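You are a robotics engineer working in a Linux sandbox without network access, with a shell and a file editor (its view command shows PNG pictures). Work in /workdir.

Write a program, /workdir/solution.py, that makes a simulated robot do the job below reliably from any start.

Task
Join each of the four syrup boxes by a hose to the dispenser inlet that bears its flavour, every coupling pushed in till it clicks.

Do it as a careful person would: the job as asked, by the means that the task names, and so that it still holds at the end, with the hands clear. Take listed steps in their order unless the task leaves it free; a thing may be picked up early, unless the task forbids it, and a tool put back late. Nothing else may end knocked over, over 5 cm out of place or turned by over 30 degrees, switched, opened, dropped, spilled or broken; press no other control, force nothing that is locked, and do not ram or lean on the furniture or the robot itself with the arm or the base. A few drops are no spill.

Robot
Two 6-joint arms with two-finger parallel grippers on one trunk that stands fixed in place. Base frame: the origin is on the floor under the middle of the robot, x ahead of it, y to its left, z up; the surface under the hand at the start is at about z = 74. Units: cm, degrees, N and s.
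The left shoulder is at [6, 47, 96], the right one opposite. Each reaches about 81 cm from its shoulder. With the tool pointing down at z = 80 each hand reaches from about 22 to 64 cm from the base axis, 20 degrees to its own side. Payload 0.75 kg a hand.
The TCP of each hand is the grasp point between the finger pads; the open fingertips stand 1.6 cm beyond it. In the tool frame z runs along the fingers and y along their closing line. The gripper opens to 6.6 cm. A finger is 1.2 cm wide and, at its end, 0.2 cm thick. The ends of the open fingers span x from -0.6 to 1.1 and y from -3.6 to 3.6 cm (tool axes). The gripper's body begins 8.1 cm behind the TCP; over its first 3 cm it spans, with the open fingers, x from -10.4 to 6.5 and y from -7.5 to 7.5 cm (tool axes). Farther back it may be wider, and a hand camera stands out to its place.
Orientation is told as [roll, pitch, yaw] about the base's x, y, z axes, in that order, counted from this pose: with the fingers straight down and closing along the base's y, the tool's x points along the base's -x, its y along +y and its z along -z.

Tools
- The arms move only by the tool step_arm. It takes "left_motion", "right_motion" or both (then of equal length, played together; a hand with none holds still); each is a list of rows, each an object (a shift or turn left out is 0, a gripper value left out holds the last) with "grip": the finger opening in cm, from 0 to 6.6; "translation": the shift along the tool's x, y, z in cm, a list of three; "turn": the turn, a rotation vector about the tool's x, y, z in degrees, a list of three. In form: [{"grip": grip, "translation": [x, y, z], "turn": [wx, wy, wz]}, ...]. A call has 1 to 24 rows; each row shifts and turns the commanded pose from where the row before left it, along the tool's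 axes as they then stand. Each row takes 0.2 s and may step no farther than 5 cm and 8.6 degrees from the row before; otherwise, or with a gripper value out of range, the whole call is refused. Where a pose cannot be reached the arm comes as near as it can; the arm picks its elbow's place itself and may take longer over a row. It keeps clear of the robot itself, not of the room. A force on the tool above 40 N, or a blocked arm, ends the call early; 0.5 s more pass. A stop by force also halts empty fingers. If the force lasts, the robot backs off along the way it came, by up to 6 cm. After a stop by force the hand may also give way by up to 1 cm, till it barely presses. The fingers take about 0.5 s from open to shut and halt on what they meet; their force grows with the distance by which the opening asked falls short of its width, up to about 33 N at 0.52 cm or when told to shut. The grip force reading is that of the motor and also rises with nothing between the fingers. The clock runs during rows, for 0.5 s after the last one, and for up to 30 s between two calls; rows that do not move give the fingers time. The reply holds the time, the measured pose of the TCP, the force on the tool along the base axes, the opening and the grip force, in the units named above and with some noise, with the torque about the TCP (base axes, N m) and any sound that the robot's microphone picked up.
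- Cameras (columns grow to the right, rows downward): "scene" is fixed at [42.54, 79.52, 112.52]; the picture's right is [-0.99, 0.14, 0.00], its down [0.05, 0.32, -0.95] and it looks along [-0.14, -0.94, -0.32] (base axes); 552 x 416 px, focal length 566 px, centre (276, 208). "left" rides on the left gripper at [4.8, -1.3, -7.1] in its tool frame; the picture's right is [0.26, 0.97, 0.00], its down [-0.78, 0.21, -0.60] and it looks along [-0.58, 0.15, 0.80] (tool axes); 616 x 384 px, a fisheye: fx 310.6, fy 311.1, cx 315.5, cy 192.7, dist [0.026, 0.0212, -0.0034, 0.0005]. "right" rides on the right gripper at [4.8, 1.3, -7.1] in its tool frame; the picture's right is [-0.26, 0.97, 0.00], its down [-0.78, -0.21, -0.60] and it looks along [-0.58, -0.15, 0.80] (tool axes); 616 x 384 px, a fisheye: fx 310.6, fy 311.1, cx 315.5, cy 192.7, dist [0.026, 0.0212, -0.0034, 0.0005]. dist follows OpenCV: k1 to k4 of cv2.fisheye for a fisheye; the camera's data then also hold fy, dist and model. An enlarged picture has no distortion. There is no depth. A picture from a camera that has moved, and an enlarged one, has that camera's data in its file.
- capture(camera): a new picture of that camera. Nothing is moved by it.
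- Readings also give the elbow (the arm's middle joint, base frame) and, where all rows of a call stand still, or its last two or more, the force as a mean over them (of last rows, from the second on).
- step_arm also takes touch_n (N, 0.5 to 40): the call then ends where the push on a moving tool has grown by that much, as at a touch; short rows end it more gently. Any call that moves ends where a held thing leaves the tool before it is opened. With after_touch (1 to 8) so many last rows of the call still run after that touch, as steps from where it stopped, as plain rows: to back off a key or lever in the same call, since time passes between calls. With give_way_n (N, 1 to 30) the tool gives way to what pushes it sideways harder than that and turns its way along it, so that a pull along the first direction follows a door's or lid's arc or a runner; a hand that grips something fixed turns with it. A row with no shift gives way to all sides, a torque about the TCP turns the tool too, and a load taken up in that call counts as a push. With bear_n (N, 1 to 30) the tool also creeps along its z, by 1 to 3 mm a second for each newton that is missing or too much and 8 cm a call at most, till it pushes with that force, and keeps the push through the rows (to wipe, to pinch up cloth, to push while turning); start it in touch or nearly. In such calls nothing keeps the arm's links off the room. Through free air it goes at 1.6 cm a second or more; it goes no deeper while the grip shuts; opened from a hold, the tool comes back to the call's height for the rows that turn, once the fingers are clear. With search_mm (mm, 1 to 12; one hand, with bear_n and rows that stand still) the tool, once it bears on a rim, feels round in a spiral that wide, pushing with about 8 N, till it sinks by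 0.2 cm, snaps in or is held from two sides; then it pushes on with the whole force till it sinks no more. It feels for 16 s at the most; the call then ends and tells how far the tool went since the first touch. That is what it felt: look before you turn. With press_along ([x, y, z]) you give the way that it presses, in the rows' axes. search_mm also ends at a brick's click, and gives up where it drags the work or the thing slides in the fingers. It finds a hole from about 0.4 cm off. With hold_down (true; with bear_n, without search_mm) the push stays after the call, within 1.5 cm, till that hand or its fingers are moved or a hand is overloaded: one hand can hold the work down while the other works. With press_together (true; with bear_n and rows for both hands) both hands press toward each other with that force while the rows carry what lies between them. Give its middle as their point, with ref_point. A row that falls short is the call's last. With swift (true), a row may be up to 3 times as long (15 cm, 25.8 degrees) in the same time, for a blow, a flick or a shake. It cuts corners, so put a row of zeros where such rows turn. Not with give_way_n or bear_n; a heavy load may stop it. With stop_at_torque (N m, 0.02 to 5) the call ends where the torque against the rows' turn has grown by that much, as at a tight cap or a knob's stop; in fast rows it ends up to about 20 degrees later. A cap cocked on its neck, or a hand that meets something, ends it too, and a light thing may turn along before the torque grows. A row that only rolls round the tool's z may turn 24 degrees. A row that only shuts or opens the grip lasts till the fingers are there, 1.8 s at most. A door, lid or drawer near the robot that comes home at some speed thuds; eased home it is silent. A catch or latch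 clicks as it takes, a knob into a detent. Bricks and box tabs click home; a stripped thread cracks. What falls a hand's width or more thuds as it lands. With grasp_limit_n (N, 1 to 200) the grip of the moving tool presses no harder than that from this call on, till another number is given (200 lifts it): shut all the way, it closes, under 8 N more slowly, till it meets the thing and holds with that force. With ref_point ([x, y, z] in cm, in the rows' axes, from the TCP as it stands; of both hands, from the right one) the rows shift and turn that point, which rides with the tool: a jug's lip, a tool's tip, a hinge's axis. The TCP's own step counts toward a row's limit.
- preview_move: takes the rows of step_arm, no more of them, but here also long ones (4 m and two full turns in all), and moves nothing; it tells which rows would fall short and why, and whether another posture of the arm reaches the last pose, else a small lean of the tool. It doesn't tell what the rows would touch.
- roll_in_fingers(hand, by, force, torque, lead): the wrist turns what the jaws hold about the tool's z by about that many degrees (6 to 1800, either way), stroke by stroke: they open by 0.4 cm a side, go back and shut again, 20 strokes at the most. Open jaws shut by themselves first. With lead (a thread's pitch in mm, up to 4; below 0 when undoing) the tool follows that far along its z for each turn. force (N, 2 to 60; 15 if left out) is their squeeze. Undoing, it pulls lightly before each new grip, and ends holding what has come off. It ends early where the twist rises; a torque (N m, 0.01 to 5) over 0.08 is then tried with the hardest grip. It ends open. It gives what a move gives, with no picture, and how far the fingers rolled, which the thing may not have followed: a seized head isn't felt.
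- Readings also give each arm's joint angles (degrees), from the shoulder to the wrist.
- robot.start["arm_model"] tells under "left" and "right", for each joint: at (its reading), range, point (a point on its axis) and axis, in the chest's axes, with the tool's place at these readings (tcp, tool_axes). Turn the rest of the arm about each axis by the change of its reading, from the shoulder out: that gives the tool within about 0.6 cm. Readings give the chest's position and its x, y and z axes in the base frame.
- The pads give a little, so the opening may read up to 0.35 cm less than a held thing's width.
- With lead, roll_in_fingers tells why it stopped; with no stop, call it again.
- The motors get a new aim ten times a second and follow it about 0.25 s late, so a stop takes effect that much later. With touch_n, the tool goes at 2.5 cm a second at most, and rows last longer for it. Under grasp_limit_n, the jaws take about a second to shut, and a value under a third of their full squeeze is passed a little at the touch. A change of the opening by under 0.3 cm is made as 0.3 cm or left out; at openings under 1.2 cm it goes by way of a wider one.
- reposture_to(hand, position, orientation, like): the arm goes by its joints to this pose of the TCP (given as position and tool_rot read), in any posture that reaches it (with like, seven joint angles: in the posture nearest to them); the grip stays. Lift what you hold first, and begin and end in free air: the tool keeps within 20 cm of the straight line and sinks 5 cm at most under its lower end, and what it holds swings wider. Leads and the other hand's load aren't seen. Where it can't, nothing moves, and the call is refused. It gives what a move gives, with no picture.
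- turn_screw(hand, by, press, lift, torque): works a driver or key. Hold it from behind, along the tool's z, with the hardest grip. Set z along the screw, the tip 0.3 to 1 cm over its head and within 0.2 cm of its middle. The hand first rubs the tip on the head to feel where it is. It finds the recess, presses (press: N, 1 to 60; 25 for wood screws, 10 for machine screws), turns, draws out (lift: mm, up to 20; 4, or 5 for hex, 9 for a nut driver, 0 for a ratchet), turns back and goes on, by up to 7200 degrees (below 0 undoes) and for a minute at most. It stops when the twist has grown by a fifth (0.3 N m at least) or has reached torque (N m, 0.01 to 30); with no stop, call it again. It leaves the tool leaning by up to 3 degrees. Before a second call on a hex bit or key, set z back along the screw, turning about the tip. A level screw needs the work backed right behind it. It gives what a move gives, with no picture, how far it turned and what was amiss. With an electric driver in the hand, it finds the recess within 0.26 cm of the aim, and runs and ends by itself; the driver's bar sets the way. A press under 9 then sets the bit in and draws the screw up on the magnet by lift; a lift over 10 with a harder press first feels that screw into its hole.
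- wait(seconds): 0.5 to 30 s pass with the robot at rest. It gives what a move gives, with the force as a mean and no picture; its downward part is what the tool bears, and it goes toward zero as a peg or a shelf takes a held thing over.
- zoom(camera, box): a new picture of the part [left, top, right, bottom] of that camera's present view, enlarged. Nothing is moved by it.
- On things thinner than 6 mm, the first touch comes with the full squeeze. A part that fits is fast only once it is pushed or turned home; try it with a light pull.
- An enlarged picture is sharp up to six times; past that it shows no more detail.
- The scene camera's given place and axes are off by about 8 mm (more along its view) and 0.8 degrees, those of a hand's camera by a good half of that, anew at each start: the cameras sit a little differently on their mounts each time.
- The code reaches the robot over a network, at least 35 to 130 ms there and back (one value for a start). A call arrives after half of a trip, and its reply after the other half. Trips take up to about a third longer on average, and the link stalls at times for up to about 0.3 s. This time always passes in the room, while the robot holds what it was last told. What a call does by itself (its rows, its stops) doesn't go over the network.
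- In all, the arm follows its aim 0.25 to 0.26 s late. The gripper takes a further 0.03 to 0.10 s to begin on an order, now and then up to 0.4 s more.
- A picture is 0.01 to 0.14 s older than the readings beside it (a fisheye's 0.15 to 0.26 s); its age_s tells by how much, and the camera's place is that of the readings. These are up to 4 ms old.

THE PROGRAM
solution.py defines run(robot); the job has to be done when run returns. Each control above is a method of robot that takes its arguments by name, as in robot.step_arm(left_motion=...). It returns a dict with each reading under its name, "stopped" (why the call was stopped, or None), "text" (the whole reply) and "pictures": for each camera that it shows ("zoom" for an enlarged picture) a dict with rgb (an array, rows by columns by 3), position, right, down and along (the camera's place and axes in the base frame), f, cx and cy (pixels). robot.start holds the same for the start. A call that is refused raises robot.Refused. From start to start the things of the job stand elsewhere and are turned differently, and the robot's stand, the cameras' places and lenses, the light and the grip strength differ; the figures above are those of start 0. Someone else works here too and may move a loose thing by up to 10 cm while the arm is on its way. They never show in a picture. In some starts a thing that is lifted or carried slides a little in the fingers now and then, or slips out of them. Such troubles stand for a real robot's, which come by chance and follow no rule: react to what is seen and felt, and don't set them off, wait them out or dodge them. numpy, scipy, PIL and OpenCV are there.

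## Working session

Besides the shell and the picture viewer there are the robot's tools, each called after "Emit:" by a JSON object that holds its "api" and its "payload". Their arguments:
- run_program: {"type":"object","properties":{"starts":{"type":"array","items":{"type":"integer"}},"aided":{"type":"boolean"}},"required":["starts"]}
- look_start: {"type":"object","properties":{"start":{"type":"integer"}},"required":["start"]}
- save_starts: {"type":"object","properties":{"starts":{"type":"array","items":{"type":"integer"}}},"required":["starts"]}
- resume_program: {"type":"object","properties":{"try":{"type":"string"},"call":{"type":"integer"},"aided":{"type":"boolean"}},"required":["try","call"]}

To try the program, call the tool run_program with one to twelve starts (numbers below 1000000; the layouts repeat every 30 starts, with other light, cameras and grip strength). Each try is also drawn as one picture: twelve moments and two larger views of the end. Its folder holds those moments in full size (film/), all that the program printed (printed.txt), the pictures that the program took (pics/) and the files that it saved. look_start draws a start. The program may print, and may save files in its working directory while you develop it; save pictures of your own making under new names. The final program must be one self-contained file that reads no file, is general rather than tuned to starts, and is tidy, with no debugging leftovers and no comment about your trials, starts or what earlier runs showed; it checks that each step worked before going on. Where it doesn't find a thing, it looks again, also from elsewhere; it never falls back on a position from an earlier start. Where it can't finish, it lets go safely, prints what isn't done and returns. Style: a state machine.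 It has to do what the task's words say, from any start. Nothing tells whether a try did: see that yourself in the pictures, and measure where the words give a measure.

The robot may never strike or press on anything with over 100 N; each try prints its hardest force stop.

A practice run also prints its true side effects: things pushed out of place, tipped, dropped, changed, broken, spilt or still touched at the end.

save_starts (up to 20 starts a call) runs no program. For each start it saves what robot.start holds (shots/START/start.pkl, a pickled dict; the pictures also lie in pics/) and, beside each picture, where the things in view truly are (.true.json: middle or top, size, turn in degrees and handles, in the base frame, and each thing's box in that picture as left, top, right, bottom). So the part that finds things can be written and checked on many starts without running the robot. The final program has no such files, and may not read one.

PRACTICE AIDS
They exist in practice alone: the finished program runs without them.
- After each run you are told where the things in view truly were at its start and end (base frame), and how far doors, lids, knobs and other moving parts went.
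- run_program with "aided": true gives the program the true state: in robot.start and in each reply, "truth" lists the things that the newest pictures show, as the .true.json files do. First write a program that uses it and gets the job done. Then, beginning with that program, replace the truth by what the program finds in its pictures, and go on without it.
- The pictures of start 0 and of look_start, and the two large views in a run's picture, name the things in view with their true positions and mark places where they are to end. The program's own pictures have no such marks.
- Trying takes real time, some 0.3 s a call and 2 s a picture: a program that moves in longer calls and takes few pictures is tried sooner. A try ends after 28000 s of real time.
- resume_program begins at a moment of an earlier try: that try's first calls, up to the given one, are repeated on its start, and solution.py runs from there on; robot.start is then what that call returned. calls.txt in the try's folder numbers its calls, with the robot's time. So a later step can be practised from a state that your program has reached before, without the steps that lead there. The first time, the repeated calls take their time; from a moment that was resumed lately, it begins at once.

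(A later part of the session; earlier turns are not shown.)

```bash
pkill -f sim.py; cd /workdir/dev; wc -l parts/*; cat parts/a_head.py
```

```text
  117 parts/a_head.py
  263 parts/b_vision.py
  172 parts/c_arm.py
  277 parts/d_map.py
  443 parts/e_plan.py
  294 parts/f_hand.py
  280 parts/g_job.py
 1846 total
"""Joins each syrup box by a hose to the dispenser inlet of its flavour.

Units are cm, N and radians; places are in the base frame unless a name says otherwise.
"""
import itertools
from dataclasses import dataclass
from functools import cached_property
from typing import NamedTuple

import cv2
import numpy as np
from scipy import ndimage
from scipy.spatial.distance import cdist
from scipy.spatial.transform import Rotation

TABLE = 74.0
SOCKET_HEIGHT = TABLE + 4.2
CARRY_HEIGHT = TABLE + 15
X, Y, UP = np.eye(3)
LEVEL = X + Y


class Setback(Exception):
    """A step did not work; the job goes on from a new look at the table."""


# ------------------------------------------------------------------ geometry

def unit(v):
    return v / np.linalg.norm(v, axis=-1, keepdims=True)


def turn(rotation_vector):
    return Rotation.from_rotvec(rotation_vector).as_matrix()


def turn_vector(matrix):
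    return Rotation.from_matrix(matrix).as_rotvec()


def turn_between(a, b):
    """The smallest rotation that takes the direction a to b."""
    normal = np.cross(a, b)
    sine = np.linalg.norm(normal) + 1e-12
    return turn(normal / sine * np.arctan2(sine, a @ b))


def heading(angle):
    return np.array([np.cos(angle), np.sin(angle), 0.0])


def axes_along(axis):
    """Rows: the axis, the level direction to its left, and the one above both."""
    x, y, z = axis
    level = np.hypot(x, y) + 1e-12
    return np.array([axis, [-y / level, x / level, 0], [-z * x / level, -z * y / level, level]])


def grid(*ranges):
    return np.stack(np.meshgrid(*ranges, indexing='ij'), -1).reshape(-1, len(ranges))


class Pose(NamedTuple):
    """A place of the TCP; the columns of `axes` are the tool's axes."""
    position: np.ndarray
    axes: np.ndarray

    def shifted(self, by):
        return Pose(self.position + by, self.axes)

    def raised_to(self, height):
        return self.shifted(max(0, height - self.position[2]) * UP)

    def turned(self, rotation, pivot):
        return Pose(pivot + rotation @ (self.position - pivot), rotation @ self.axes)

    def to_base(self, points):
        return self.position + points @ self.axes.T

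    def to_tool(self, points):
        return (points - self.position) @ self.axes


class Line(NamedTuple):
    """A round part: its front end, and the axis from there into the part."""
    origin: np.ndarray
    axis: np.ndarray

    def at(self, distance):
        return self.origin + distance * self.axis

    def shifted(self, by):
        return Line(self.origin + by, self.axis)

    def to_base(self, pose):
        return Line(pose.to_base(self.origin), pose.axes @ self.axis)

    def to_tool(self, pose):
        return Line(pose.to_tool(self.origin), self.axis @ pose.axes)


def divided(start, goal, step):
    """The straight way between two poses, in equal steps of at most so many cm and 1.8 times as many degrees."""
    shift, spin = goal.position - start.position, turn_vector(start.axes.T @ goal.axes)
    count = int(max(np.linalg.norm(shift) / step, np.linalg.norm(spin) / np.radians(1.8 * step))) + 1
    return [Pose(start.position + share * shift, start.axes @ turn(share * spin)) for share in np.arange(1, count + 1) / count]


HAND_DOWN = np.diag([-1.0, 1.0, -1.0])


def hand_axes(forward, tilt, roll=0.0):
    """Tool axes for a hand that faces `forward`, leans back by `tilt` and to its right by `roll` degrees."""
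    lean = turn(np.radians(roll) * X) @ turn(-np.radians(tilt) * Y)
    return axes_along(forward).T @ lean @ HAND_DOWN
```

```bash
cd /workdir/dev; cat parts/e_plan.py
```

```text
# ------------------------------------------------------------------ the survey of one side of the table

def plugged_in(socket):
    """The coupling that sits home in a socket."""
    return Line(socket.at(STEM_LENGTH), -socket.axis)


def middle_of_inlets(sockets):
    return np.mean([line.origin for (_, kind), line in sockets.items() if kind == 'inlet'], 0)


def look_over(arm, middle, attempt):
    """Pictures of the arm's side of the table, all from one spot; each attempt has another."""
    x, y, z = [(31, 19, 109), (34, 24, 108), (28, 15, 107), (28, 24, 110)][attempt % 4]
    spot, pictures = np.array([x, middle + y * arm.side, z]), []
    for pitch in np.radians([-31, -17, -3, 11, 25]):
        axes = turn(-pitch * Y) @ hand_axes(heading(np.radians(-15 * arm.side)), 0)
        arm.travel(Pose(spot - axes @ arm.camera, axes), grip=6.6)
        if not arm.calibrated:
            arm.calibrate_camera()
        pictures.append(arm.picture())
    join_views(pictures)
    return pictures


def socket_map(pictures):
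    middle = pictures[0].eye[1]
    return Map(pictures, (35, middle - 46), (72, middle + 46), SOCKET_HEIGHT)


class Survey:
    """The sockets and hoses on one side of the table, from pictures that are turned by a `correction` first."""

    def __init__(self, side, pictures, correction, sockets, plugged):
        self.side, self.pictures, self.sockets, self.keys = side, pictures, sockets, set(plugged)
        self.correction = np.eye(3)
        self.read(correction)

    def read(self, correction):
        self.correction = correction @ self.correction
        for picture in self.pictures:
            picture.axes = picture.axes @ correction.T
        self.sockets, self.seen = track_sockets(socket_map(self.pictures), self.sockets)
        self.dispenser = middle_of_inlets(self.sockets)
        middle = self.dispenser + [-15, 18 * self.side, 0]
        self.map = HoseMap(self.pictures, middle - [27, 42, 0], middle + [27, 42, 0])
        self.edge, self.traced = self.table_edge(), {}
        self.plugged = {key: plugged_in(self.sockets[key]) for key in self.keys}
        self.obstacles = Obstacles(self.sockets, self.plugged)
        self.map.mark_taken([self.half_from(key) for key in self.keys if self.is_joined(key[0]) and self.in_view(key)])
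        self.loose = [coupling for coupling in self.map.couplings(0.42) if self.is_loose(coupling)]

    def amend(self, surveyed, found):
        """Turns the pictures so that a point lies where the hand has found it."""
        self.read(turn_between(unit(surveyed - self.map.eye), unit(np.r_[found[:2], surveyed[2]] - self.map.eye)))

    def is_joined(self, flavour):
        return {(flavour, 'box'), (flavour, 'inlet')} <= self.keys

    def in_view(self, key):
        return abs(self.sockets[key].origin - self.map.eye)[1] < 32

    def half_from(self, key):
        """The half of a joined hose that leaves this socket. The two halves form a V."""
        ends = np.array([self.plugged[key[0], kind].at(COUPLING_LENGTH) for kind in ('box', 'inlet')])
        bend = ends.mean(0) - np.sqrt(max(0, HOSE_LENGTH ** 2 - np.linalg.norm(ends[0] - ends[1]) ** 2)) / 2 * X
        fronts = self.map.trace(self.plugged[key], HOSE_LENGTH // 2 + 1)
        return path_through(fronts, np.argmin(fronts[-1].costs + 0.05 * ((fronts[-1].points - bend) ** 2 @ LEVEL)))

    def table_edge(self):
        """How far ahead of the robot the table begins."""
        colour = self.map.log - self.map.log[..., 1:2] * [1, 0.85, 1]
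        table = np.median(colour[np.abs(self.map.points[..., 0] - self.dispenser[0] + 12) < 8], 0)
        share = (np.linalg.norm(colour - table, axis=2) < 0.15).mean(0)
        return self.map.points[0, np.argmax(share > 0.35), 0]

    def is_loose(self, coupling):
        """Whether something that looks like a coupling lies on the table and is none of the plugged ones."""
        middle = coupling.at(COUPLING.middle)
        for other in self.plugged.values():
            along, aside, _ = axes_along(other.axis) @ (middle - self.map.image_of(other.at(COUPLING.middle)))
            if np.hypot(along, aside) < 1.5 or (abs(along) < 5 and abs(aside) < 2 and abs(coupling.axis @ other.axis) > 0.8):
                return False
        if self.certainty(coupling) == 0 and self.map.share(self.map.taken, coupling) > 0.6:
            return False
        return self.edge - 2 < middle[0] < self.dispenser[0] + 2

    def empty_sockets(self):
        """The sockets that should hold a coupling but plainly do not."""
        def bare(coupling):
            cells = self.map.image_of(coupling.at(COUPLING.middle)) + grid([-0.5, 0, 0.5], [-0.5, 0, 0.5], [0])[None]
            return self.map.value(self.map.white + ~self.map.clear, cells).max() < 0.15
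        return {key for key in self.seen & self.keys if abs(self.sockets[key].origin - self.map.eye)[1] < 24 and bare(self.plugged[key])}

    def certainty(self, coupling):
        """From 0 for what may as well be a crossing of hoses, to 1 for what surely is a coupling."""
        return np.clip((self.map.score(coupling) - 0.6) / 0.3, 0, 1)

    def own(self, hint=None):
        """The likeliest loose couplings that belong to this side, which those do that are near the hint."""
        alone = sum((self.sockets[key].origin - self.dispenser)[1] * self.side < 0 for key in self.keys if key[1] == 'box') >= 2
        return [coupling for coupling in self.loose if (coupling.at(8) - self.dispenser)[1] * self.side > 0
                or (alone and self.certainty(coupling) > 0.3) or (hint and distance(hint.place, coupling) < 7)][:12]

    def hoses_from(self, coupling):
        key = coupling.origin.tobytes()
        if key not in self.traced:
            self.traced[key] = [hose for hose in self.map.follow(coupling, self.edge)
                                if self.is_loose(hose.end) or hose.path[-1, 0] < self.edge]
        return list(self.traced[key])

    def exposure(self, places):
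        """How far places lie within the strip where a coupling may slip off the table or out of the hands' reach."""
        return np.maximum(0, max(self.edge + 6, Arm.TRUNK_FRONT + 11) - places[..., 0])

    def outermost_plug(self):
        return max((self.sockets[key].origin for key in self.keys), key=lambda point: self.side * point[1])

    def amid_the_plugged(self, points):
        """How far points lie inward of where the plugged hoses may run: back from the outermost plug and a little inward."""
        ahead, aside, _ = np.transpose(points - self.outermost_plug())
        return 3 + 0.2 * ahead - self.side * aside

    def first_ends(self, spare_hose):
        """The hoses whose ends may go to a box, the best first.

        Of two hoses the rear one goes first, lest the other sweep it off the table. Of a hose's ends the one goes first
        from which it will curve toward the inlets without a loop.
        """
        ends = []
        for coupling in self.own():
            stub = untraced(coupling)
            hose = min(self.hoses_from(coupling) + [stub._replace(path=stub.path[::-1])], key=lambda hose: hose.cost)
            steps = np.diff(hose.path, axis=0)
            curve = self.side * np.cross(steps[:-1], steps[1:])[:, 2].sum()
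            cost = (1 - 0.7 * self.certainty(coupling)) * (hose.cost + UNLIKENESS * (1 - self.map.score(coupling)))
            cost += spare_hose * max(0, hose.path[:, 0].mean() - self.edge - 8)
            exposure = self.exposure(hose.end.at(COUPLING.middle) - 2 * X)
            ends.append(Hose(hose.path[::-1], coupling, cost + HANDED * np.clip(1 + curve, 0, 2) + min(12, 3 * exposure)))
        return best_for_each_end(ends)[:4]

    def far_ends(self, key, hint, spare_hose):
        """The ways that the hose may run that is plugged in here, the likeliest first.

        A way costs what it costs by itself, plus the best account of the couplings that are then left over.
        """
        own = self.own(hint)
        ways = [(coupling, way) for coupling in own for way in self.hoses_from(coupling)] if spare_hose else []
        hoses = self.hoses_from(self.plugged[key])
        hoses += [untraced(coupling)._replace(cost=UNTRACED + UNLIKENESS * (1 - self.map.score(coupling))) for coupling in own]

        certain = [(coupling, self.certainty(coupling)) for coupling in own if self.certainty(coupling) > 0]

        def left_over(*used):
            return 12 * sum(certainty for coupling, certainty in certain if not any(same_coupling(coupling, end) for end in used))

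        ends = []
        for hose in hoses:
            accounts = [way.cost + UNLIKENESS * (1 - self.map.score(start)) + 0.5 * (cdist(way.path, hose.path).min(1) < 0.6).sum()
                        + left_over(hose.end, start, way.end)
                        for start, way in ways if not (same_coupling(start, hose.end) or same_coupling(way.end, hose.end))]
            end = next((coupling for coupling in self.loose if same_coupling(coupling, hose.end)), hose.end)
            cost = hose.cost + min(accounts + [UNTRACED * spare_hose + left_over(hose.end)])
            ends.append(Hose(hose.path, end, cost - (hint.weight * np.exp(-(distance(hint.place, end) / 6) ** 2) if hint else 0)))
        return best_for_each_end(ends)


def best_for_each_end(hoses):
    hoses = sorted(hoses, key=lambda hose: hose.cost)
    return [hose for i, hose in enumerate(hoses) if not any(same_coupling(hose.end, other.end) for other in hoses[:i])]


class Hint(NamedTuple):
    """Where the free end of a hose was last known to lie, and how much that counts."""
    place: Line
    weight: float


def distance(a, b):
    """How far two couplings lie apart."""
    return np.linalg.norm((a.at(COUPLING.middle) - b.at(COUPLING.middle))[:2])


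# ------------------------------------------------------------------ room for the hand

def hand_points(opening):
    """Points all over the hand, in the tool's axes."""
    fingers = [(x, side * (opening / 2 + y), z) for share in np.linspace(0, 1, 9) for side in (1, -1)
               for x, y, z in [(-0.2 - 2.1 * share, 0.2 + 2.8 * share, 1.67 - 7.2 * share),
                               (0.8 + 1.9 * share, 0.2 + 2.8 * share, 1.67 - 7.2 * share)]]
    return np.concatenate([fingers, HAND_BODY])


class Obstacles:
    """The boxes, the dispenser, the sockets and the plugged couplings, as upright blocks along the sockets' axes."""
    # From, to (along the axis), half the width, and the height of the top above the table.
    SPOUT, PLUG = (0, SOCKET_LENGTH, 1.4, 5.7), (STEM_LENGTH - COUPLING_LENGTH, 0, 0.9, 5.1)
    BODIES = {'box': [(SOCKET_LENGTH, 24, 5.5, 11.5)], 'inlet': [(SOCKET_LENGTH, 24, 4, 8.5), (7, 24, 4, 30)]}

    def __init__(self, sockets, plugged):
        blocks = [(key, size) for key in sockets for size in [self.SPOUT] + self.BODIES[key[1]] + [self.PLUG] * (key in plugged)]
        self.spouts = [key if size is self.SPOUT else None for key, size in blocks]
        self.first, self.last, self.half_width, self.top = np.array([size for _, size in blocks]).T
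        self.frames = np.array([axes_along(sockets[key].axis)[:2] for key, _ in blocks])
        self.origins = np.array([sockets[key].origin for key, _ in blocks])

    def clearance(self, points, but=None):
        """The least distance of the points from the blocks; the spout `but` does not count."""
        along, aside = np.einsum('pbk,bik->ipb', points[:, None] - self.origins, self.frames)
        beyond = np.array([np.maximum(self.first - along, along - self.last), np.abs(aside) - self.half_width,
                           points[:, 2:] - TABLE - self.top])
        distances = np.linalg.norm(np.maximum(beyond, 0), axis=0) + np.minimum(beyond.max(0), 0)
        return distances[:, [but is None or key != but for key in self.spouts]].min()

    def hand_clearance(self, pose, opening, but=None):
        return self.clearance(pose.to_base(hand_points(opening)), but)


# ------------------------------------------------------------------ planning

class Grasp(NamedTuple):
    """How the fingers take a lying coupling: `place` cm from its tip, facing its tip or else `backward`.

    A stretch of hose is taken like a coupling that would lie in its place.
    """
    place: float = 3.3
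    tilt: float = 25
    roll: float = 0
    opening: float = 3.4
    backward: bool = False
    on_hose: bool = False

    def upward(self, coupling):
        return -hand_axes(coupling.axis if self.backward else -coupling.axis, 0, self.roll)[:, 2]

    def pose(self, coupling):
        """Where the TCP is when the lower fingertip just reaches the surface that the coupling lies on."""
        tilt, roll = np.radians([self.tilt, self.roll])
        height = 1.67 * np.cos(tilt) + 0.3 * np.sin(tilt) + 0.5 * abs(np.sin(tilt))
        height += ((self.opening / 2 + 0.2) * abs(np.sin(roll)) - 0.9) / np.cos(roll)
        return Pose(coupling.at(self.place) + height * self.upward(coupling),
                    hand_axes(coupling.axis if self.backward else -coupling.axis, self.tilt, self.roll))

    def clutter(self, area, coupling):
        """How white the map is where the fingertips come down."""
        ahead = 0.012 * self.tilt * (1 if self.backward else -1)
        length, inner = (1.8, 0.95) if self.on_hose else (0.8, 1.45)
        lengths, widths = np.linspace(-length, length, 5) + self.place + ahead, np.linspace(inner, self.opening / 2 + 0.6, 4)
        zones = [coupling.origin + grid(lengths, side * widths, [0]) @ axes_along(coupling.axis) for side in (1, -1)]
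        # Fingers that are hardly open wedge themselves in beside the coupling.
        return area.value(area.white, np.array(zones)).mean(1).sum() * (3 if self.on_hose else 0.5 if self.opening < 2.3 else 1)

    def awkwardness(self):
        if self.on_hose:
            return self.tilt / 20 + (self.roll / 8) ** 2 + 3.4 - self.opening
        return (2 * abs(self.place - 3.3) ** 0.5 + abs(self.tilt - 25) / 15 + (self.roll / 11) ** 2
                + 2.5 * (3.4 - self.opening) + 2 * self.backward)


ROLLS = (0, 10, -10, 18, -18)
PLUGGING_GRASPS = [Grasp(*values) for values in itertools.product((3.3, 2.9, 3.9), (25, 35), ROLLS, (3.4, 2.7, 2.2))]
SHIFTING_GRASPS = [Grasp(*values) for values in itertools.product((3.3, 2.2, 4.1), (25, 0), ROLLS, (3.4, 2.7, 2.2), (False, True))]
SHIFTING_GRASPS += [Grasp(3.3, tilt, roll, 2.5) for tilt in (25, 0) for roll in (27, -27)]
TUGGING_GRASPS = [Grasp(3.1, *values, True) for values in itertools.product((0, 20), (0, 10, -10), (3, 2.2), (False, True))]
TWIST, TUG_HEIGHT, DRAG_HEIGHT, DRAG_OUT, DRAG_AHEAD, DRAG_SLANT, HANDED = 8, 2.5, 5, 37, 10, 15, 2


def backed_off(pose, distance):
    return pose.shifted(pose.axes @ [0.2 * distance, 0, -distance])


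def best_grasp(arm, survey, coupling, grasps, failures):
    """The cost and the best of these grasps, or None; those like one that has failed here cost more."""
    failed = [grasp for place, grasp in failures if distance(place, coupling) < 3]
    costs = [grasp.awkwardness() + 10 * grasp.clutter(survey.map, coupling)
             + sum(3 + 2 * (grasp.place == other.place) + 2 * (grasp.opening == other.opening) for other in failed) for grasp in grasps]
    best = None
    for cost, grasp in sorted(zip(costs, grasps)):
        if best and cost > best[0]:
            break
        pose = grasp.pose(coupling)
        poses = [pose, backed_off(pose, 5), backed_off(pose, 5).raised_to(CARRY_HEIGHT)]
        if all(arm.reaches(each, spare=1.5) for each in poses):
            clearance = min(survey.obstacles.hand_clearance(each, grasp.opening) for each in poses)
            cost += 2 * max(0, 2 - clearance) ** 2
            if clearance > 0.4 and (best is None or cost < best[0]):
                best = cost, grasp
    return best


def tilt_of(held):
    """By how many degrees the hand leans back when the coupling that it holds is level."""
    return np.degrees(np.arctan2(-held.axis[2], held.axis[0]))


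def plugging_pose(held, socket, gap, roll):
    """The pose that puts the tip of a coupling, held as given, `gap` before a socket."""
    axes = hand_axes(socket.axis, tilt_of(held), roll)
    axes = turn_between(axes @ -held.axis, socket.axis) @ axes
    return Pose(socket.at(-gap) - axes @ held.origin, axes)


def plugging_roll(arm, survey, key, socket, held, spare):
    """The cost and the best roll of the hand for plugging, or None. `socket` is where the arm will find the socket."""
    options = []
    for roll in np.arange(-20, 36, 2.5) * -arm.side:
        twists = [plugging_pose(held, socket, -STEM_LENGTH - 0.4, roll + twist) for twist in (TWIST, -TWIST)]
        if all(arm.reaches(pose, spare) for pose in twists + [plugging_pose(held, socket, 5, roll)]):
            surveyed = [plugging_pose(held, survey.sockets[key], -STEM_LENGTH, roll + twist) for twist in (TWIST, -TWIST)]
            clearance = min(survey.obstacles.hand_clearance(pose, 2.2, but=key) for pose in surveyed)
            stretch = max(map(arm.stretch, twists))
            cost = (roll / 18) ** 2 + 2 * max(0, 1.5 - clearance) ** 2 + 0.1 * max(0, stretch + 4 - arm.REACH) ** 2
            options += [(cost, roll)] * int(clearance > 0.3 * spare - 0.3)
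    return min(options, default=None)


def nominal_hold(tilt):
    coupling = Line(np.zeros(3), -X)
    return coupling.to_tool(Grasp(tilt=tilt).pose(coupling))


def resting_places(survey, taker, spare, before, anchor):
    """Where a coupling may be laid down, the best first and with the cost of each: in the open, away from where it
    lay `before`, and where `taker` reaches it with some to `spare`.

    A hose that is let go takes the shape of a V. Its ends point away from the V's bend, which should stay on the table.
    `anchor` is the coupling at the far end of the hose, if that is plugged in.
    """
    leg = 0.48 * HOSE_LENGTH
    rears = grid(np.arange(survey.edge + 5, survey.dispenser[0] - 10, 1.2),
                 survey.dispenser[1] + survey.side * np.arange(-18, 50, 1.2), [TABLE + 0.9])
    start = (before if anchor is None else anchor).at(COUPLING_LENGTH) * LEVEL + (TABLE + 0.9) * UP
    bends = start + leg * unit((before if anchor is None else anchor).axis * LEVEL)
    for _ in range(30):
        bends = bends if anchor is None else start + leg * unit(bends - start)
        bends = rears + leg * unit(bends - rears)
    axes = unit(bends - rears)
    middles = rears - (COUPLING_LENGTH - COUPLING.middle) * axes
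    costs = 1.2 * survey.map.crowding(middles, axes) + 0.3 * np.maximum(0, survey.edge - bends[:, 0]) ** 2
    costs += 0.1 * np.abs(np.linalg.norm((middles - before.at(COUPLING.middle)) * LEVEL, axis=1) - 8)
    costs += 2 * survey.exposure(middles - X)
    if anchor is not None:
        costs += np.maximum(0, np.linalg.norm(rears - start, axis=1) - 1.6 * leg) ** 2
    # A coupling that is let go swings a little; the hand may lean toward its shoulder.
    wrists = [[middles + along * swung + aside * np.cross(UP, swung) + above * UP
               for roll in (15, -15) for along, aside, above in [Grasp(roll=roll).pose(lying(0 * X, X)).to_base(taker.wrist) - TABLE * UP]]
              for swung in (axes @ turn(swing * UP) for swing in np.radians([-15, 15]))]
    stretches = np.linalg.norm(wrists - taker.shoulder, axis=3).min(1).max(0)
    costs += 0.3 * np.maximum(0, stretches + spare - taker.REACH) ** 2
    return [(costs[i], lying(middles[i], axes[i])) for i in np.argsort(costs)]


def can_lay(arm, survey, pose):
    return (arm.stretch(pose) < arm.REACH and all(arm.reaches(each, spare=1) for each in (pose, pose.raised_to(CARRY_HEIGHT + 2)))
            and survey.obstacles.hand_clearance(pose, 3.4) > 2.5)


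def can_take_again(survey, place):
    return survey.obstacles.hand_clearance(Grasp().pose(place), 3.4) > 2.5


def best_laying(arm, survey, grasp, places):
    """The best of these places where the arm can lay down a coupling that it holds so, and the hand's pose there."""
    for cost, place in places:
        for roll in ROLLS if can_take_again(survey, place) else ():
            pose = grasp._replace(roll=roll, opening=2.7).pose(place)
            if can_lay(arm, survey, pose):
                note('  rest', cost, place, roll)
                return place, pose
    raise Setback('there is no place to lay the coupling down')


class Tug(NamedTuple):
    """A pull on a stretch of hose along a `way` of poses, which should bring the hose's end to the `outcome`."""
    cost: float
    arm: Arm
    stretch: Line
    grasp: Grasp
    way: list
    outcome: Line


def holds_on(path, indices, arm, survey, failures):
    """Yields where along a path, on which stretch, with which grasp and at what cost the arm can take hold of a hose."""
    for i, backward in itertools.product(indices, (False, True)):
        stretch, area = lying(path[i], unit(path[i - 2] - path[i + 2])), survey.map
        if path[i, 0] > survey.edge + 1 and area.share(area.white, stretch) > 0.5 and area.share(area.taken, stretch) < 0.2:
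            found = best_grasp(arm, survey, stretch, [grasp for grasp in TUGGING_GRASPS if grasp.backward == backward], failures)
            if found is not None:
                yield i, stretch, found[1], found[0]


def is_passable(arm, survey, poses):
    """Whether the hand can go from pose to pose without touching anything or spinning round."""
    return (all(arm.reaches(pose, spare=1) for pose in poses[1:])
            and np.abs(np.diff([arm.solve(pose) for pose in poses], axis=0)).max() < 2.4
            and min(survey.obstacles.hand_clearance(pose, 1) for pair in zip(poses, poses[1:]) for pose in arm.route(*pair)) > 0.4)


def fetches(hose, arm, survey, places, anchor, failures):
    """Yields ways to take a hose near its end, draw that out from under whatever hinders, and lay it at one of the places."""
    path = hose.path
    for i, stretch, grasp, cost in holds_on(path, range(len(path) - 3, 20, -2), arm, survey, failures):
        start, free = grasp.pose(stretch), len(path) - i
        level, behind = grasp._replace(roll=0), COUPLING_LENGTH - COUPLING.middle + min(free, FETCH_BEHIND)
        for place_cost, place in places[:200:2]:
            end = level.pose(place.shifted(behind * place.axis))
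            if not (can_lay(arm, survey, end) and can_take_again(survey, place)):
                continue
            height = min(4 + 0.7 * free, 20)
            way = [start.shifted(2 * stretch.axis + 4 * UP), end.shifted(height * UP - 0.3 * behind * place.axis), end.shifted(0.5 * UP)]
            tether = 0 if anchor is None else max(np.linalg.norm(pose.position - anchor.at(COUPLING_LENGTH)) for pose in way[1:])
            if tether < 0.88 * i and is_passable(arm, survey, [start] + way):
                yield Tug(hose.cost + cost + place_cost + 0.3 * free, arm, stretch, grasp, way, place)
                break
FETCH_BEHIND = 14


def drags(hose, arm, survey, failures):
    """Yields ways to drag a loose hose out past the plugged ones, bend first, so that it lies as a U with its ends inward.

    The fingers take a leg of the U, since they would flatten the bend.
    """
    path, inward = hose.path * LEVEL, -survey.side * Y
    apex = np.linalg.norm(path - (path[0] + path[-1]) / 2, axis=1).argmax()
    legs = inward @ turn(np.radians(-DRAG_SLANT) * survey.side * UP)
    rotation = turn_between(unit(path.mean(0) - path[apex]), legs)
    goal = np.array([max(survey.edge + DRAG_AHEAD, Arm.TRUNK_FRONT + 12), survey.outermost_plug()[1], 0]) - DRAG_OUT * inward
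    for i, stretch, grasp, cost in holds_on(path, range(3, len(path) - 3, 2), arm, survey, failures):
        for ahead in range(0, 12, 3):
            start = grasp.pose(stretch)
            end = start.turned(rotation, path[apex]).shifted(goal + ahead * X - path[apex])
            way = [start.shifted(TUG_HEIGHT * UP), end.shifted(8 * legs + DRAG_HEIGHT * UP), end.shifted(-2 * legs + DRAG_HEIGHT * UP),
                   end.shifted(0.5 * UP)]
            if can_lay(arm, survey, end) and is_passable(arm, survey, [start] + way):
                cost += 0.4 * abs(abs(i - apex) - 8) + 0.5 * ahead + 0.5 * max(0, survey.amid_the_plugged(path[i]))
                yield Tug(cost, arm, stretch, grasp, way, hose.end.to_tool(start).to_base(end))
                break


def cheapest(plans):
    return min(plans, key=lambda plan: plan[0], default=None)
```

```bash
cd /workdir/dev; cat parts/g_job.py
```

```text
# ------------------------------------------------------------------ the job

INNER = 1
class Job:
    """A state machine: each state is a method that returns the next one.

    A hose goes to its box first and is then traced from there to its other end, which goes to the inlet.
    A coupling that no one hand can both pick and plug is first laid down where one can.
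    """
    MOST_ROUNDS = 45

    def __init__(self, robot):
        self.robot = robot
        self.arms = {arm.side: arm for arm in (Arm(robot, 'left'), Arm(robot, 'right'))}
        self.corrections = {side: np.eye(3) for side in self.arms}
        self.sockets, self.side_of, self.order, self.plugged = {}, {}, [], set()
        self.rounds = self.attempt = 0
        self.arm = self.taker = self.survey = self.target = self.hint = None
        self.coupling = self.grasp = self.held = self.socket = self.roll = self.after_pick = self.tug = None
        self.start_afresh()

    def start_afresh(self):
        """Forgets what went wrong with the last target."""
        self.failed_grasps, self.phantoms, self.covered, self.failed_ways = [], [], [], []
        self.shifts, self.drags, self.doubts, self.doubtful = 0, 0, 0, False

    def run(self):
        state = self.find_the_sockets
        while state is not None:
            note(f'[{max(a.reply["time"] for a in self.arms.values()):.0f}]', state.__name__)
            try:
                state = state()
            except (Setback, self.robot.Refused) as trouble:
                note('SETBACK', state.__name__, trouble)
                self.attempt += 1
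                state = self.recover(state, trouble)

    def recover(self, failed, trouble):
        """The state that follows on a setback."""
        if failed in (self.go_to_coupling, self.pick):
            self.failed_grasps.append((self.coupling, self.grasp))
        if isinstance(trouble, Covered):
            self.covered.append(self.coupling)
        if failed in (self.carry, self.insert):
            self.failed_ways.append((self.arm, self.grasp.tilt))
            if self.arm.opening > 0.3 and not isinstance(trouble, Stuck):
                return self.put_down
        if failed == self.release:
            return self.look if self.order else self.find_the_sockets
        return None if failed == self.finish else self.release

    def use(self, arm):
        """Makes this the working arm, with the other out of its way."""
        if arm is not self.arm:
            other = self.arms[-arm.side]
            other.travel(Pose(np.array([30, 42 * other.side, 104]), hand_axes(X, 0)))
            self.arm = arm

    def survey_side(self, side):
        self.use(self.arms[side])
        pictures = look_over(self.arm, middle_of_inlets(self.sockets)[1], self.attempt)
        keep('survey', pictures, self, side)
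        self.survey = Survey(side, pictures, self.corrections[side], self.sockets, self.plugged)
        self.sockets = self.survey.sockets

    def amend(self, surveyed, found):
        """Lets what the hand has found from nearby correct this survey and the later ones of its side."""
        self.survey.amend(surveyed, found)
        self.corrections[self.survey.side], self.sockets = self.survey.correction, self.survey.sockets

    @property
    def anchor(self):
        """The socket that holds the other end of the hose for the target, or None."""
        return next((key for key in self.plugged if key[0] == self.target[0]), None)

    @property
    def spare_hose(self):
        """Whether a loose hose lies on the target's side besides the one for the target."""
        begun = {flavour for flavour, _ in self.plugged} | {self.target[0]}
        return any(side == self.survey.side and flavour not in begun for flavour, side in self.side_of.items())

    def best_drag(self, hoses):
        """How to drag the last hose of a side out from under the plugged one; None if that is not needed or possible."""
        traced = [hose for hose in hoses if len(hose.path) > 0.7 * HOSE_LENGTH]
        if self.anchor or self.spare_hose or self.drags >= 3 or not traced or self.survey.amid_the_plugged(traced[0].path).max() < -6:
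            return None
        return cheapest(drags(traced[0], self.arms[self.survey.side], self.survey, self.failed_grasps))

    def best_fetch(self, hoses):
        """How to bring the end of the likeliest hose that allows it into the open; None if none does."""
        survey, anchor = self.survey, self.survey.plugged.get(self.anchor)
        for hose in hoses[:3]:
            places = self.places_for(hose.end)
            fetch = cheapest(fetch for arm in self.arms.values()
                             for fetch in fetches(hose, arm, survey, places, anchor, self.failed_grasps))
            if fetch is not None:
                return fetch
        return None

    def places_for(self, coupling):
        return resting_places(self.survey, self.taker, min(2 * self.shifts + 3, 8), coupling, self.survey.plugged.get(self.anchor))

    def candidates(self):
        """The hoses whose ends may serve for the target, the best first."""
        survey, spare_hose = self.survey, self.spare_hose
        hoses = survey.far_ends(self.anchor, self.hint, spare_hose) if self.anchor else survey.first_ends(spare_hose)
        for i, (path, end, cost) in enumerate(hoses):
            misses = sum(distance(end, place) < 3 for place in self.phantoms)
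            hoses[i] = Hose(path, end, cost + 8 * (1 - survey.certainty(end)) * misses)
        hoses.sort(key=lambda hose: hose.cost)
        note('  ends', *[f'{cost:.1f}@{end.at(3)[:2]}' for _, end, cost in hoses[:4]])
        keep('ends', self, hoses)
        rivals = [hose for hose in hoses[1:] if hose.cost < hoses[0].cost + 4
                  and (distance(hose.end, hoses[0].end) > 7 or survey.certainty(hose.end) > 0)]
        self.doubtful = bool(self.anchor and spare_hose and self.doubts < 3 and rivals)
        return hoses

    # ---- states

    def find_the_sockets(self):
        self.rounds += 1
        if self.rounds > 4:
            return self.finish
        found = {}
        for side, arm in self.arms.items():
            self.use(arm)
            found[side] = find_sockets(socket_map(look_over(arm, 0, self.attempt)))
        both = [key for key in found[1] if key in found[-1] and key[1] == 'inlet']
        offset = np.median([found[1][key].origin - found[-1][key].origin for key in both], 0)
        middle = middle_of_inlets({**found[1], **found[-1]})[1]
        for key in itertools.product(FLAVOURS, ('box', 'inlet')):
            lines = [(side, sockets[key].shifted(-side * offset / 2)) for side, sockets in found.items() if key in sockets]
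            if not lines:
                raise Setback(f'the {key[0]} {key[1]} is not to be seen')
            side, self.sockets[key] = max(lines, key=lambda item: item[0] * (item[1].origin[1] - middle))
        return self.settle_the_order

    def settle_the_order(self):
        middle = middle_of_inlets(self.sockets)[1]
        aside = {flavour: self.sockets[flavour, 'box'].origin[1] - middle for flavour in FLAVOURS}
        self.side_of = {flavour: int(np.sign(aside[flavour])) for flavour in FLAVOURS}
        # The inner boxes come first, and of each pair the one whose hose has to change hands, while there is room for that.
        by_distance = sorted(FLAVOURS, key=lambda flavour: abs(aside[flavour]))
        flavours = sorted(FLAVOURS, key=lambda flavour: (INNER * (flavour in by_distance[2:]), aside[flavour] * (middle + 2) > 0, abs(aside[flavour])))
        self.order = list(itertools.product(flavours, ('box', 'inlet')))
        return self.look

    def look(self):
        self.rounds += 1
        self.target = next((key for key in self.order if key not in self.plugged), None)
        if self.target is None or self.rounds > self.MOST_ROUNDS:
            return self.finish
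        self.survey_side(self.side_of[self.target[0]])
        if self.survey.empty_sockets():
            note('EMPTY', self.survey.empty_sockets())
            self.plugged -= self.survey.empty_sockets()
            return self.look
        return self.choose

    def choose(self):
        """Settles which hand takes which coupling how, and whether that goes to the socket or to another place first."""
        survey, hoses = self.survey, self.candidates()
        self.doubts += self.doubtful
        if self.doubtful and self.doubts == 1:
            raise Setback('it is not clear which coupling ends the hose')
        plugging = {(arm, tilt): plugging_roll(arm, survey, self.target, self.sockets[self.target], nominal_hold(tilt), 1)
                    for arm in self.arms.values() for tilt in (25, 35)}
        plugging = {way: found[0] + 2 * self.failed_ways.count(way) for way, found in plugging.items() if found is not None}
        note('  target', self.target, {(a.name, t): round(c, 1) for (a, t), c in plugging.items()})
        if not plugging or not hoses:
            raise Setback('no coupling is to be seen' if plugging else 'no hand reaches the socket')
        self.taker, least = min(plugging, key=plugging.get)[0], min(plugging.values())
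        ways = [(cost - least, arm, [grasp for grasp in PLUGGING_GRASPS if grasp.tilt == tilt], self.carry)
                for (arm, tilt), cost in plugging.items() if not self.doubtful]
        ways += [(8 if arm is self.taker else 10, arm, SHIFTING_GRASPS, self.put_down) for arm in self.arms.values()]
        plans = []
        for hose, (cost, arm, grasps, then) in itertools.product(hoses[:1] if self.anchor else hoses, ways):
            found = best_grasp(arm, survey, hose.end, grasps, self.failed_grasps)
            if found is not None:
                cost += 20 * sum(distance(hose.end, place) < 3 or survey.certainty(hose.end) < 0.4 for place in self.covered)
                plans.append((hose.cost + cost + found[0], arm, hose.end, found[1], then))
        best = cheapest(plans)
        self.tug = self.best_drag(hoses)
        if self.tug is not None:
            self.drags += 1
            best = self.tug.cost, self.tug.arm, self.tug.stretch, self.tug.grasp, self.draw_free
        elif best is None or best[0] > hoses[0].cost + 20:
            self.tug = self.best_fetch(hoses)
            if self.tug is not None and (best is None or self.tug.cost + 14 < best[0]):
                best = self.tug.cost + 14, self.tug.arm, self.tug.stretch, self.tug.grasp, self.draw_free
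        if best is None:
            raise Setback('no coupling can be grasped')
        cost, arm, self.coupling, self.grasp, self.after_pick = best
        note('  plan', cost, arm.name, self.coupling, self.grasp, self.after_pick.__name__, 'doubtful' * int(self.doubtful))
        keep('plan', self, arm)
        self.use(arm)
        return self.go_to_coupling

    def go_to_coupling(self):
        found = approach(self.arm, self.survey, self.coupling, self.grasp)
        if not self.grasp.on_hose:
            if not self.anchor:
                hoses = self.survey.hoses_from(self.coupling)
                self.hint = Hint(hoses[0].end.shifted(found.origin - self.coupling.origin), 4) if hoses else None
            self.amend(self.coupling.at(COUPLING.middle), found.at(COUPLING.middle))
        self.coupling = found
        return self.pick

    def pick(self):
        self.held = take(self.arm, self.coupling, self.grasp)
        if not self.grasp.on_hose:
            lift(self.arm, self.held, self.grasp)
        return self.after_pick

    def draw_free(self):
        """Tugs at the hose. The next look tells what that has done; a further tug will take hold elsewhere."""
        self.failed_grasps.append((self.coupling, self.grasp))
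        self.phantoms, self.covered, self.hint = self.phantoms + self.covered, [], Hint(self.tug.outcome, 3)
        pull(self.arm, self.tug)
        return self.release

    def carry(self):
        """Brings the coupling to above the socket, and finds the socket and the roll of the hand for it."""
        arm, (flavour, kind), guess = self.arm, self.target, self.sockets[self.target]
        way = plugging_roll(arm, self.survey, self.target, guess, nominal_hold(self.grasp.tilt), 0)
        if way is None:
            raise Setback('the socket is out of reach')
        arm.renew_aim()
        self.held, self.socket = find_socket(arm, self.held, flavour, guess, way[1])
        check_grip(arm, self.grasp)
        note('  guess', self.socket.origin - guess.origin)
        if kind == 'inlet':
            self.amend(guess.origin, self.socket.origin)
        else:
            self.sockets[self.target] = Line(np.r_[self.socket.origin[:2], SOCKET_HEIGHT], unit(self.socket.axis * LEVEL))
        way = plugging_roll(arm, self.survey, self.target, self.socket, self.held, 0)
        note('  roll', way, 'place', -self.held.origin @ self.held.axis, 'tilt', tilt_of(self.held))
        if way is None or -self.held.origin @ self.held.axis < 2.45 or tilt_of(self.held) > 45:
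            raise Setback('the coupling cannot be plugged in as it lies in the fingers')
        self.roll = way[1]
        return self.insert

    def insert(self):
        plugging = Plugging(self.arm, self.held, self.socket, self.target[0], self.roll)
        plugging.rehearse()
        for _ in range(3):
            plugging.line_up()
            if plugging.press_home():
                self.plugged.add(self.target)
                self.start_afresh()
                note('PLUGGED', self.target)
                return self.release
        raise Setback('the coupling does not click')

    def put_down(self):
        arm, survey = self.arm, self.survey
        if arm.pose.position[2] < CARRY_HEIGHT - 3:
            back = arm.aim.shifted(3 * self.held.to_base(arm.aim).axis)
            arm.follow([back, back.raised_to(CARRY_HEIGHT)], step=2)
        place, pose = best_laying(arm, survey, self.grasp, self.places_for(self.coupling))
        self.hint, self.shifts = Hint(place, 0 if self.doubtful else 20), self.shifts + 1
        lay_down(arm, pose)
        return self.release

    def release(self):
        let_go(self.arm)
        return self.look if self.order else self.find_the_sockets

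    def finish(self):
        for side in self.arms:
            self.use(self.arms[side])
        keep('final', self)
        for flavour, kind in itertools.product(FLAVOURS, ('box', 'inlet')):
            if (flavour, kind) not in self.plugged:
                print(f'Not done: no coupling has clicked into the {flavour} {kind}.')


def run(robot):
    Job(robot).run()
```

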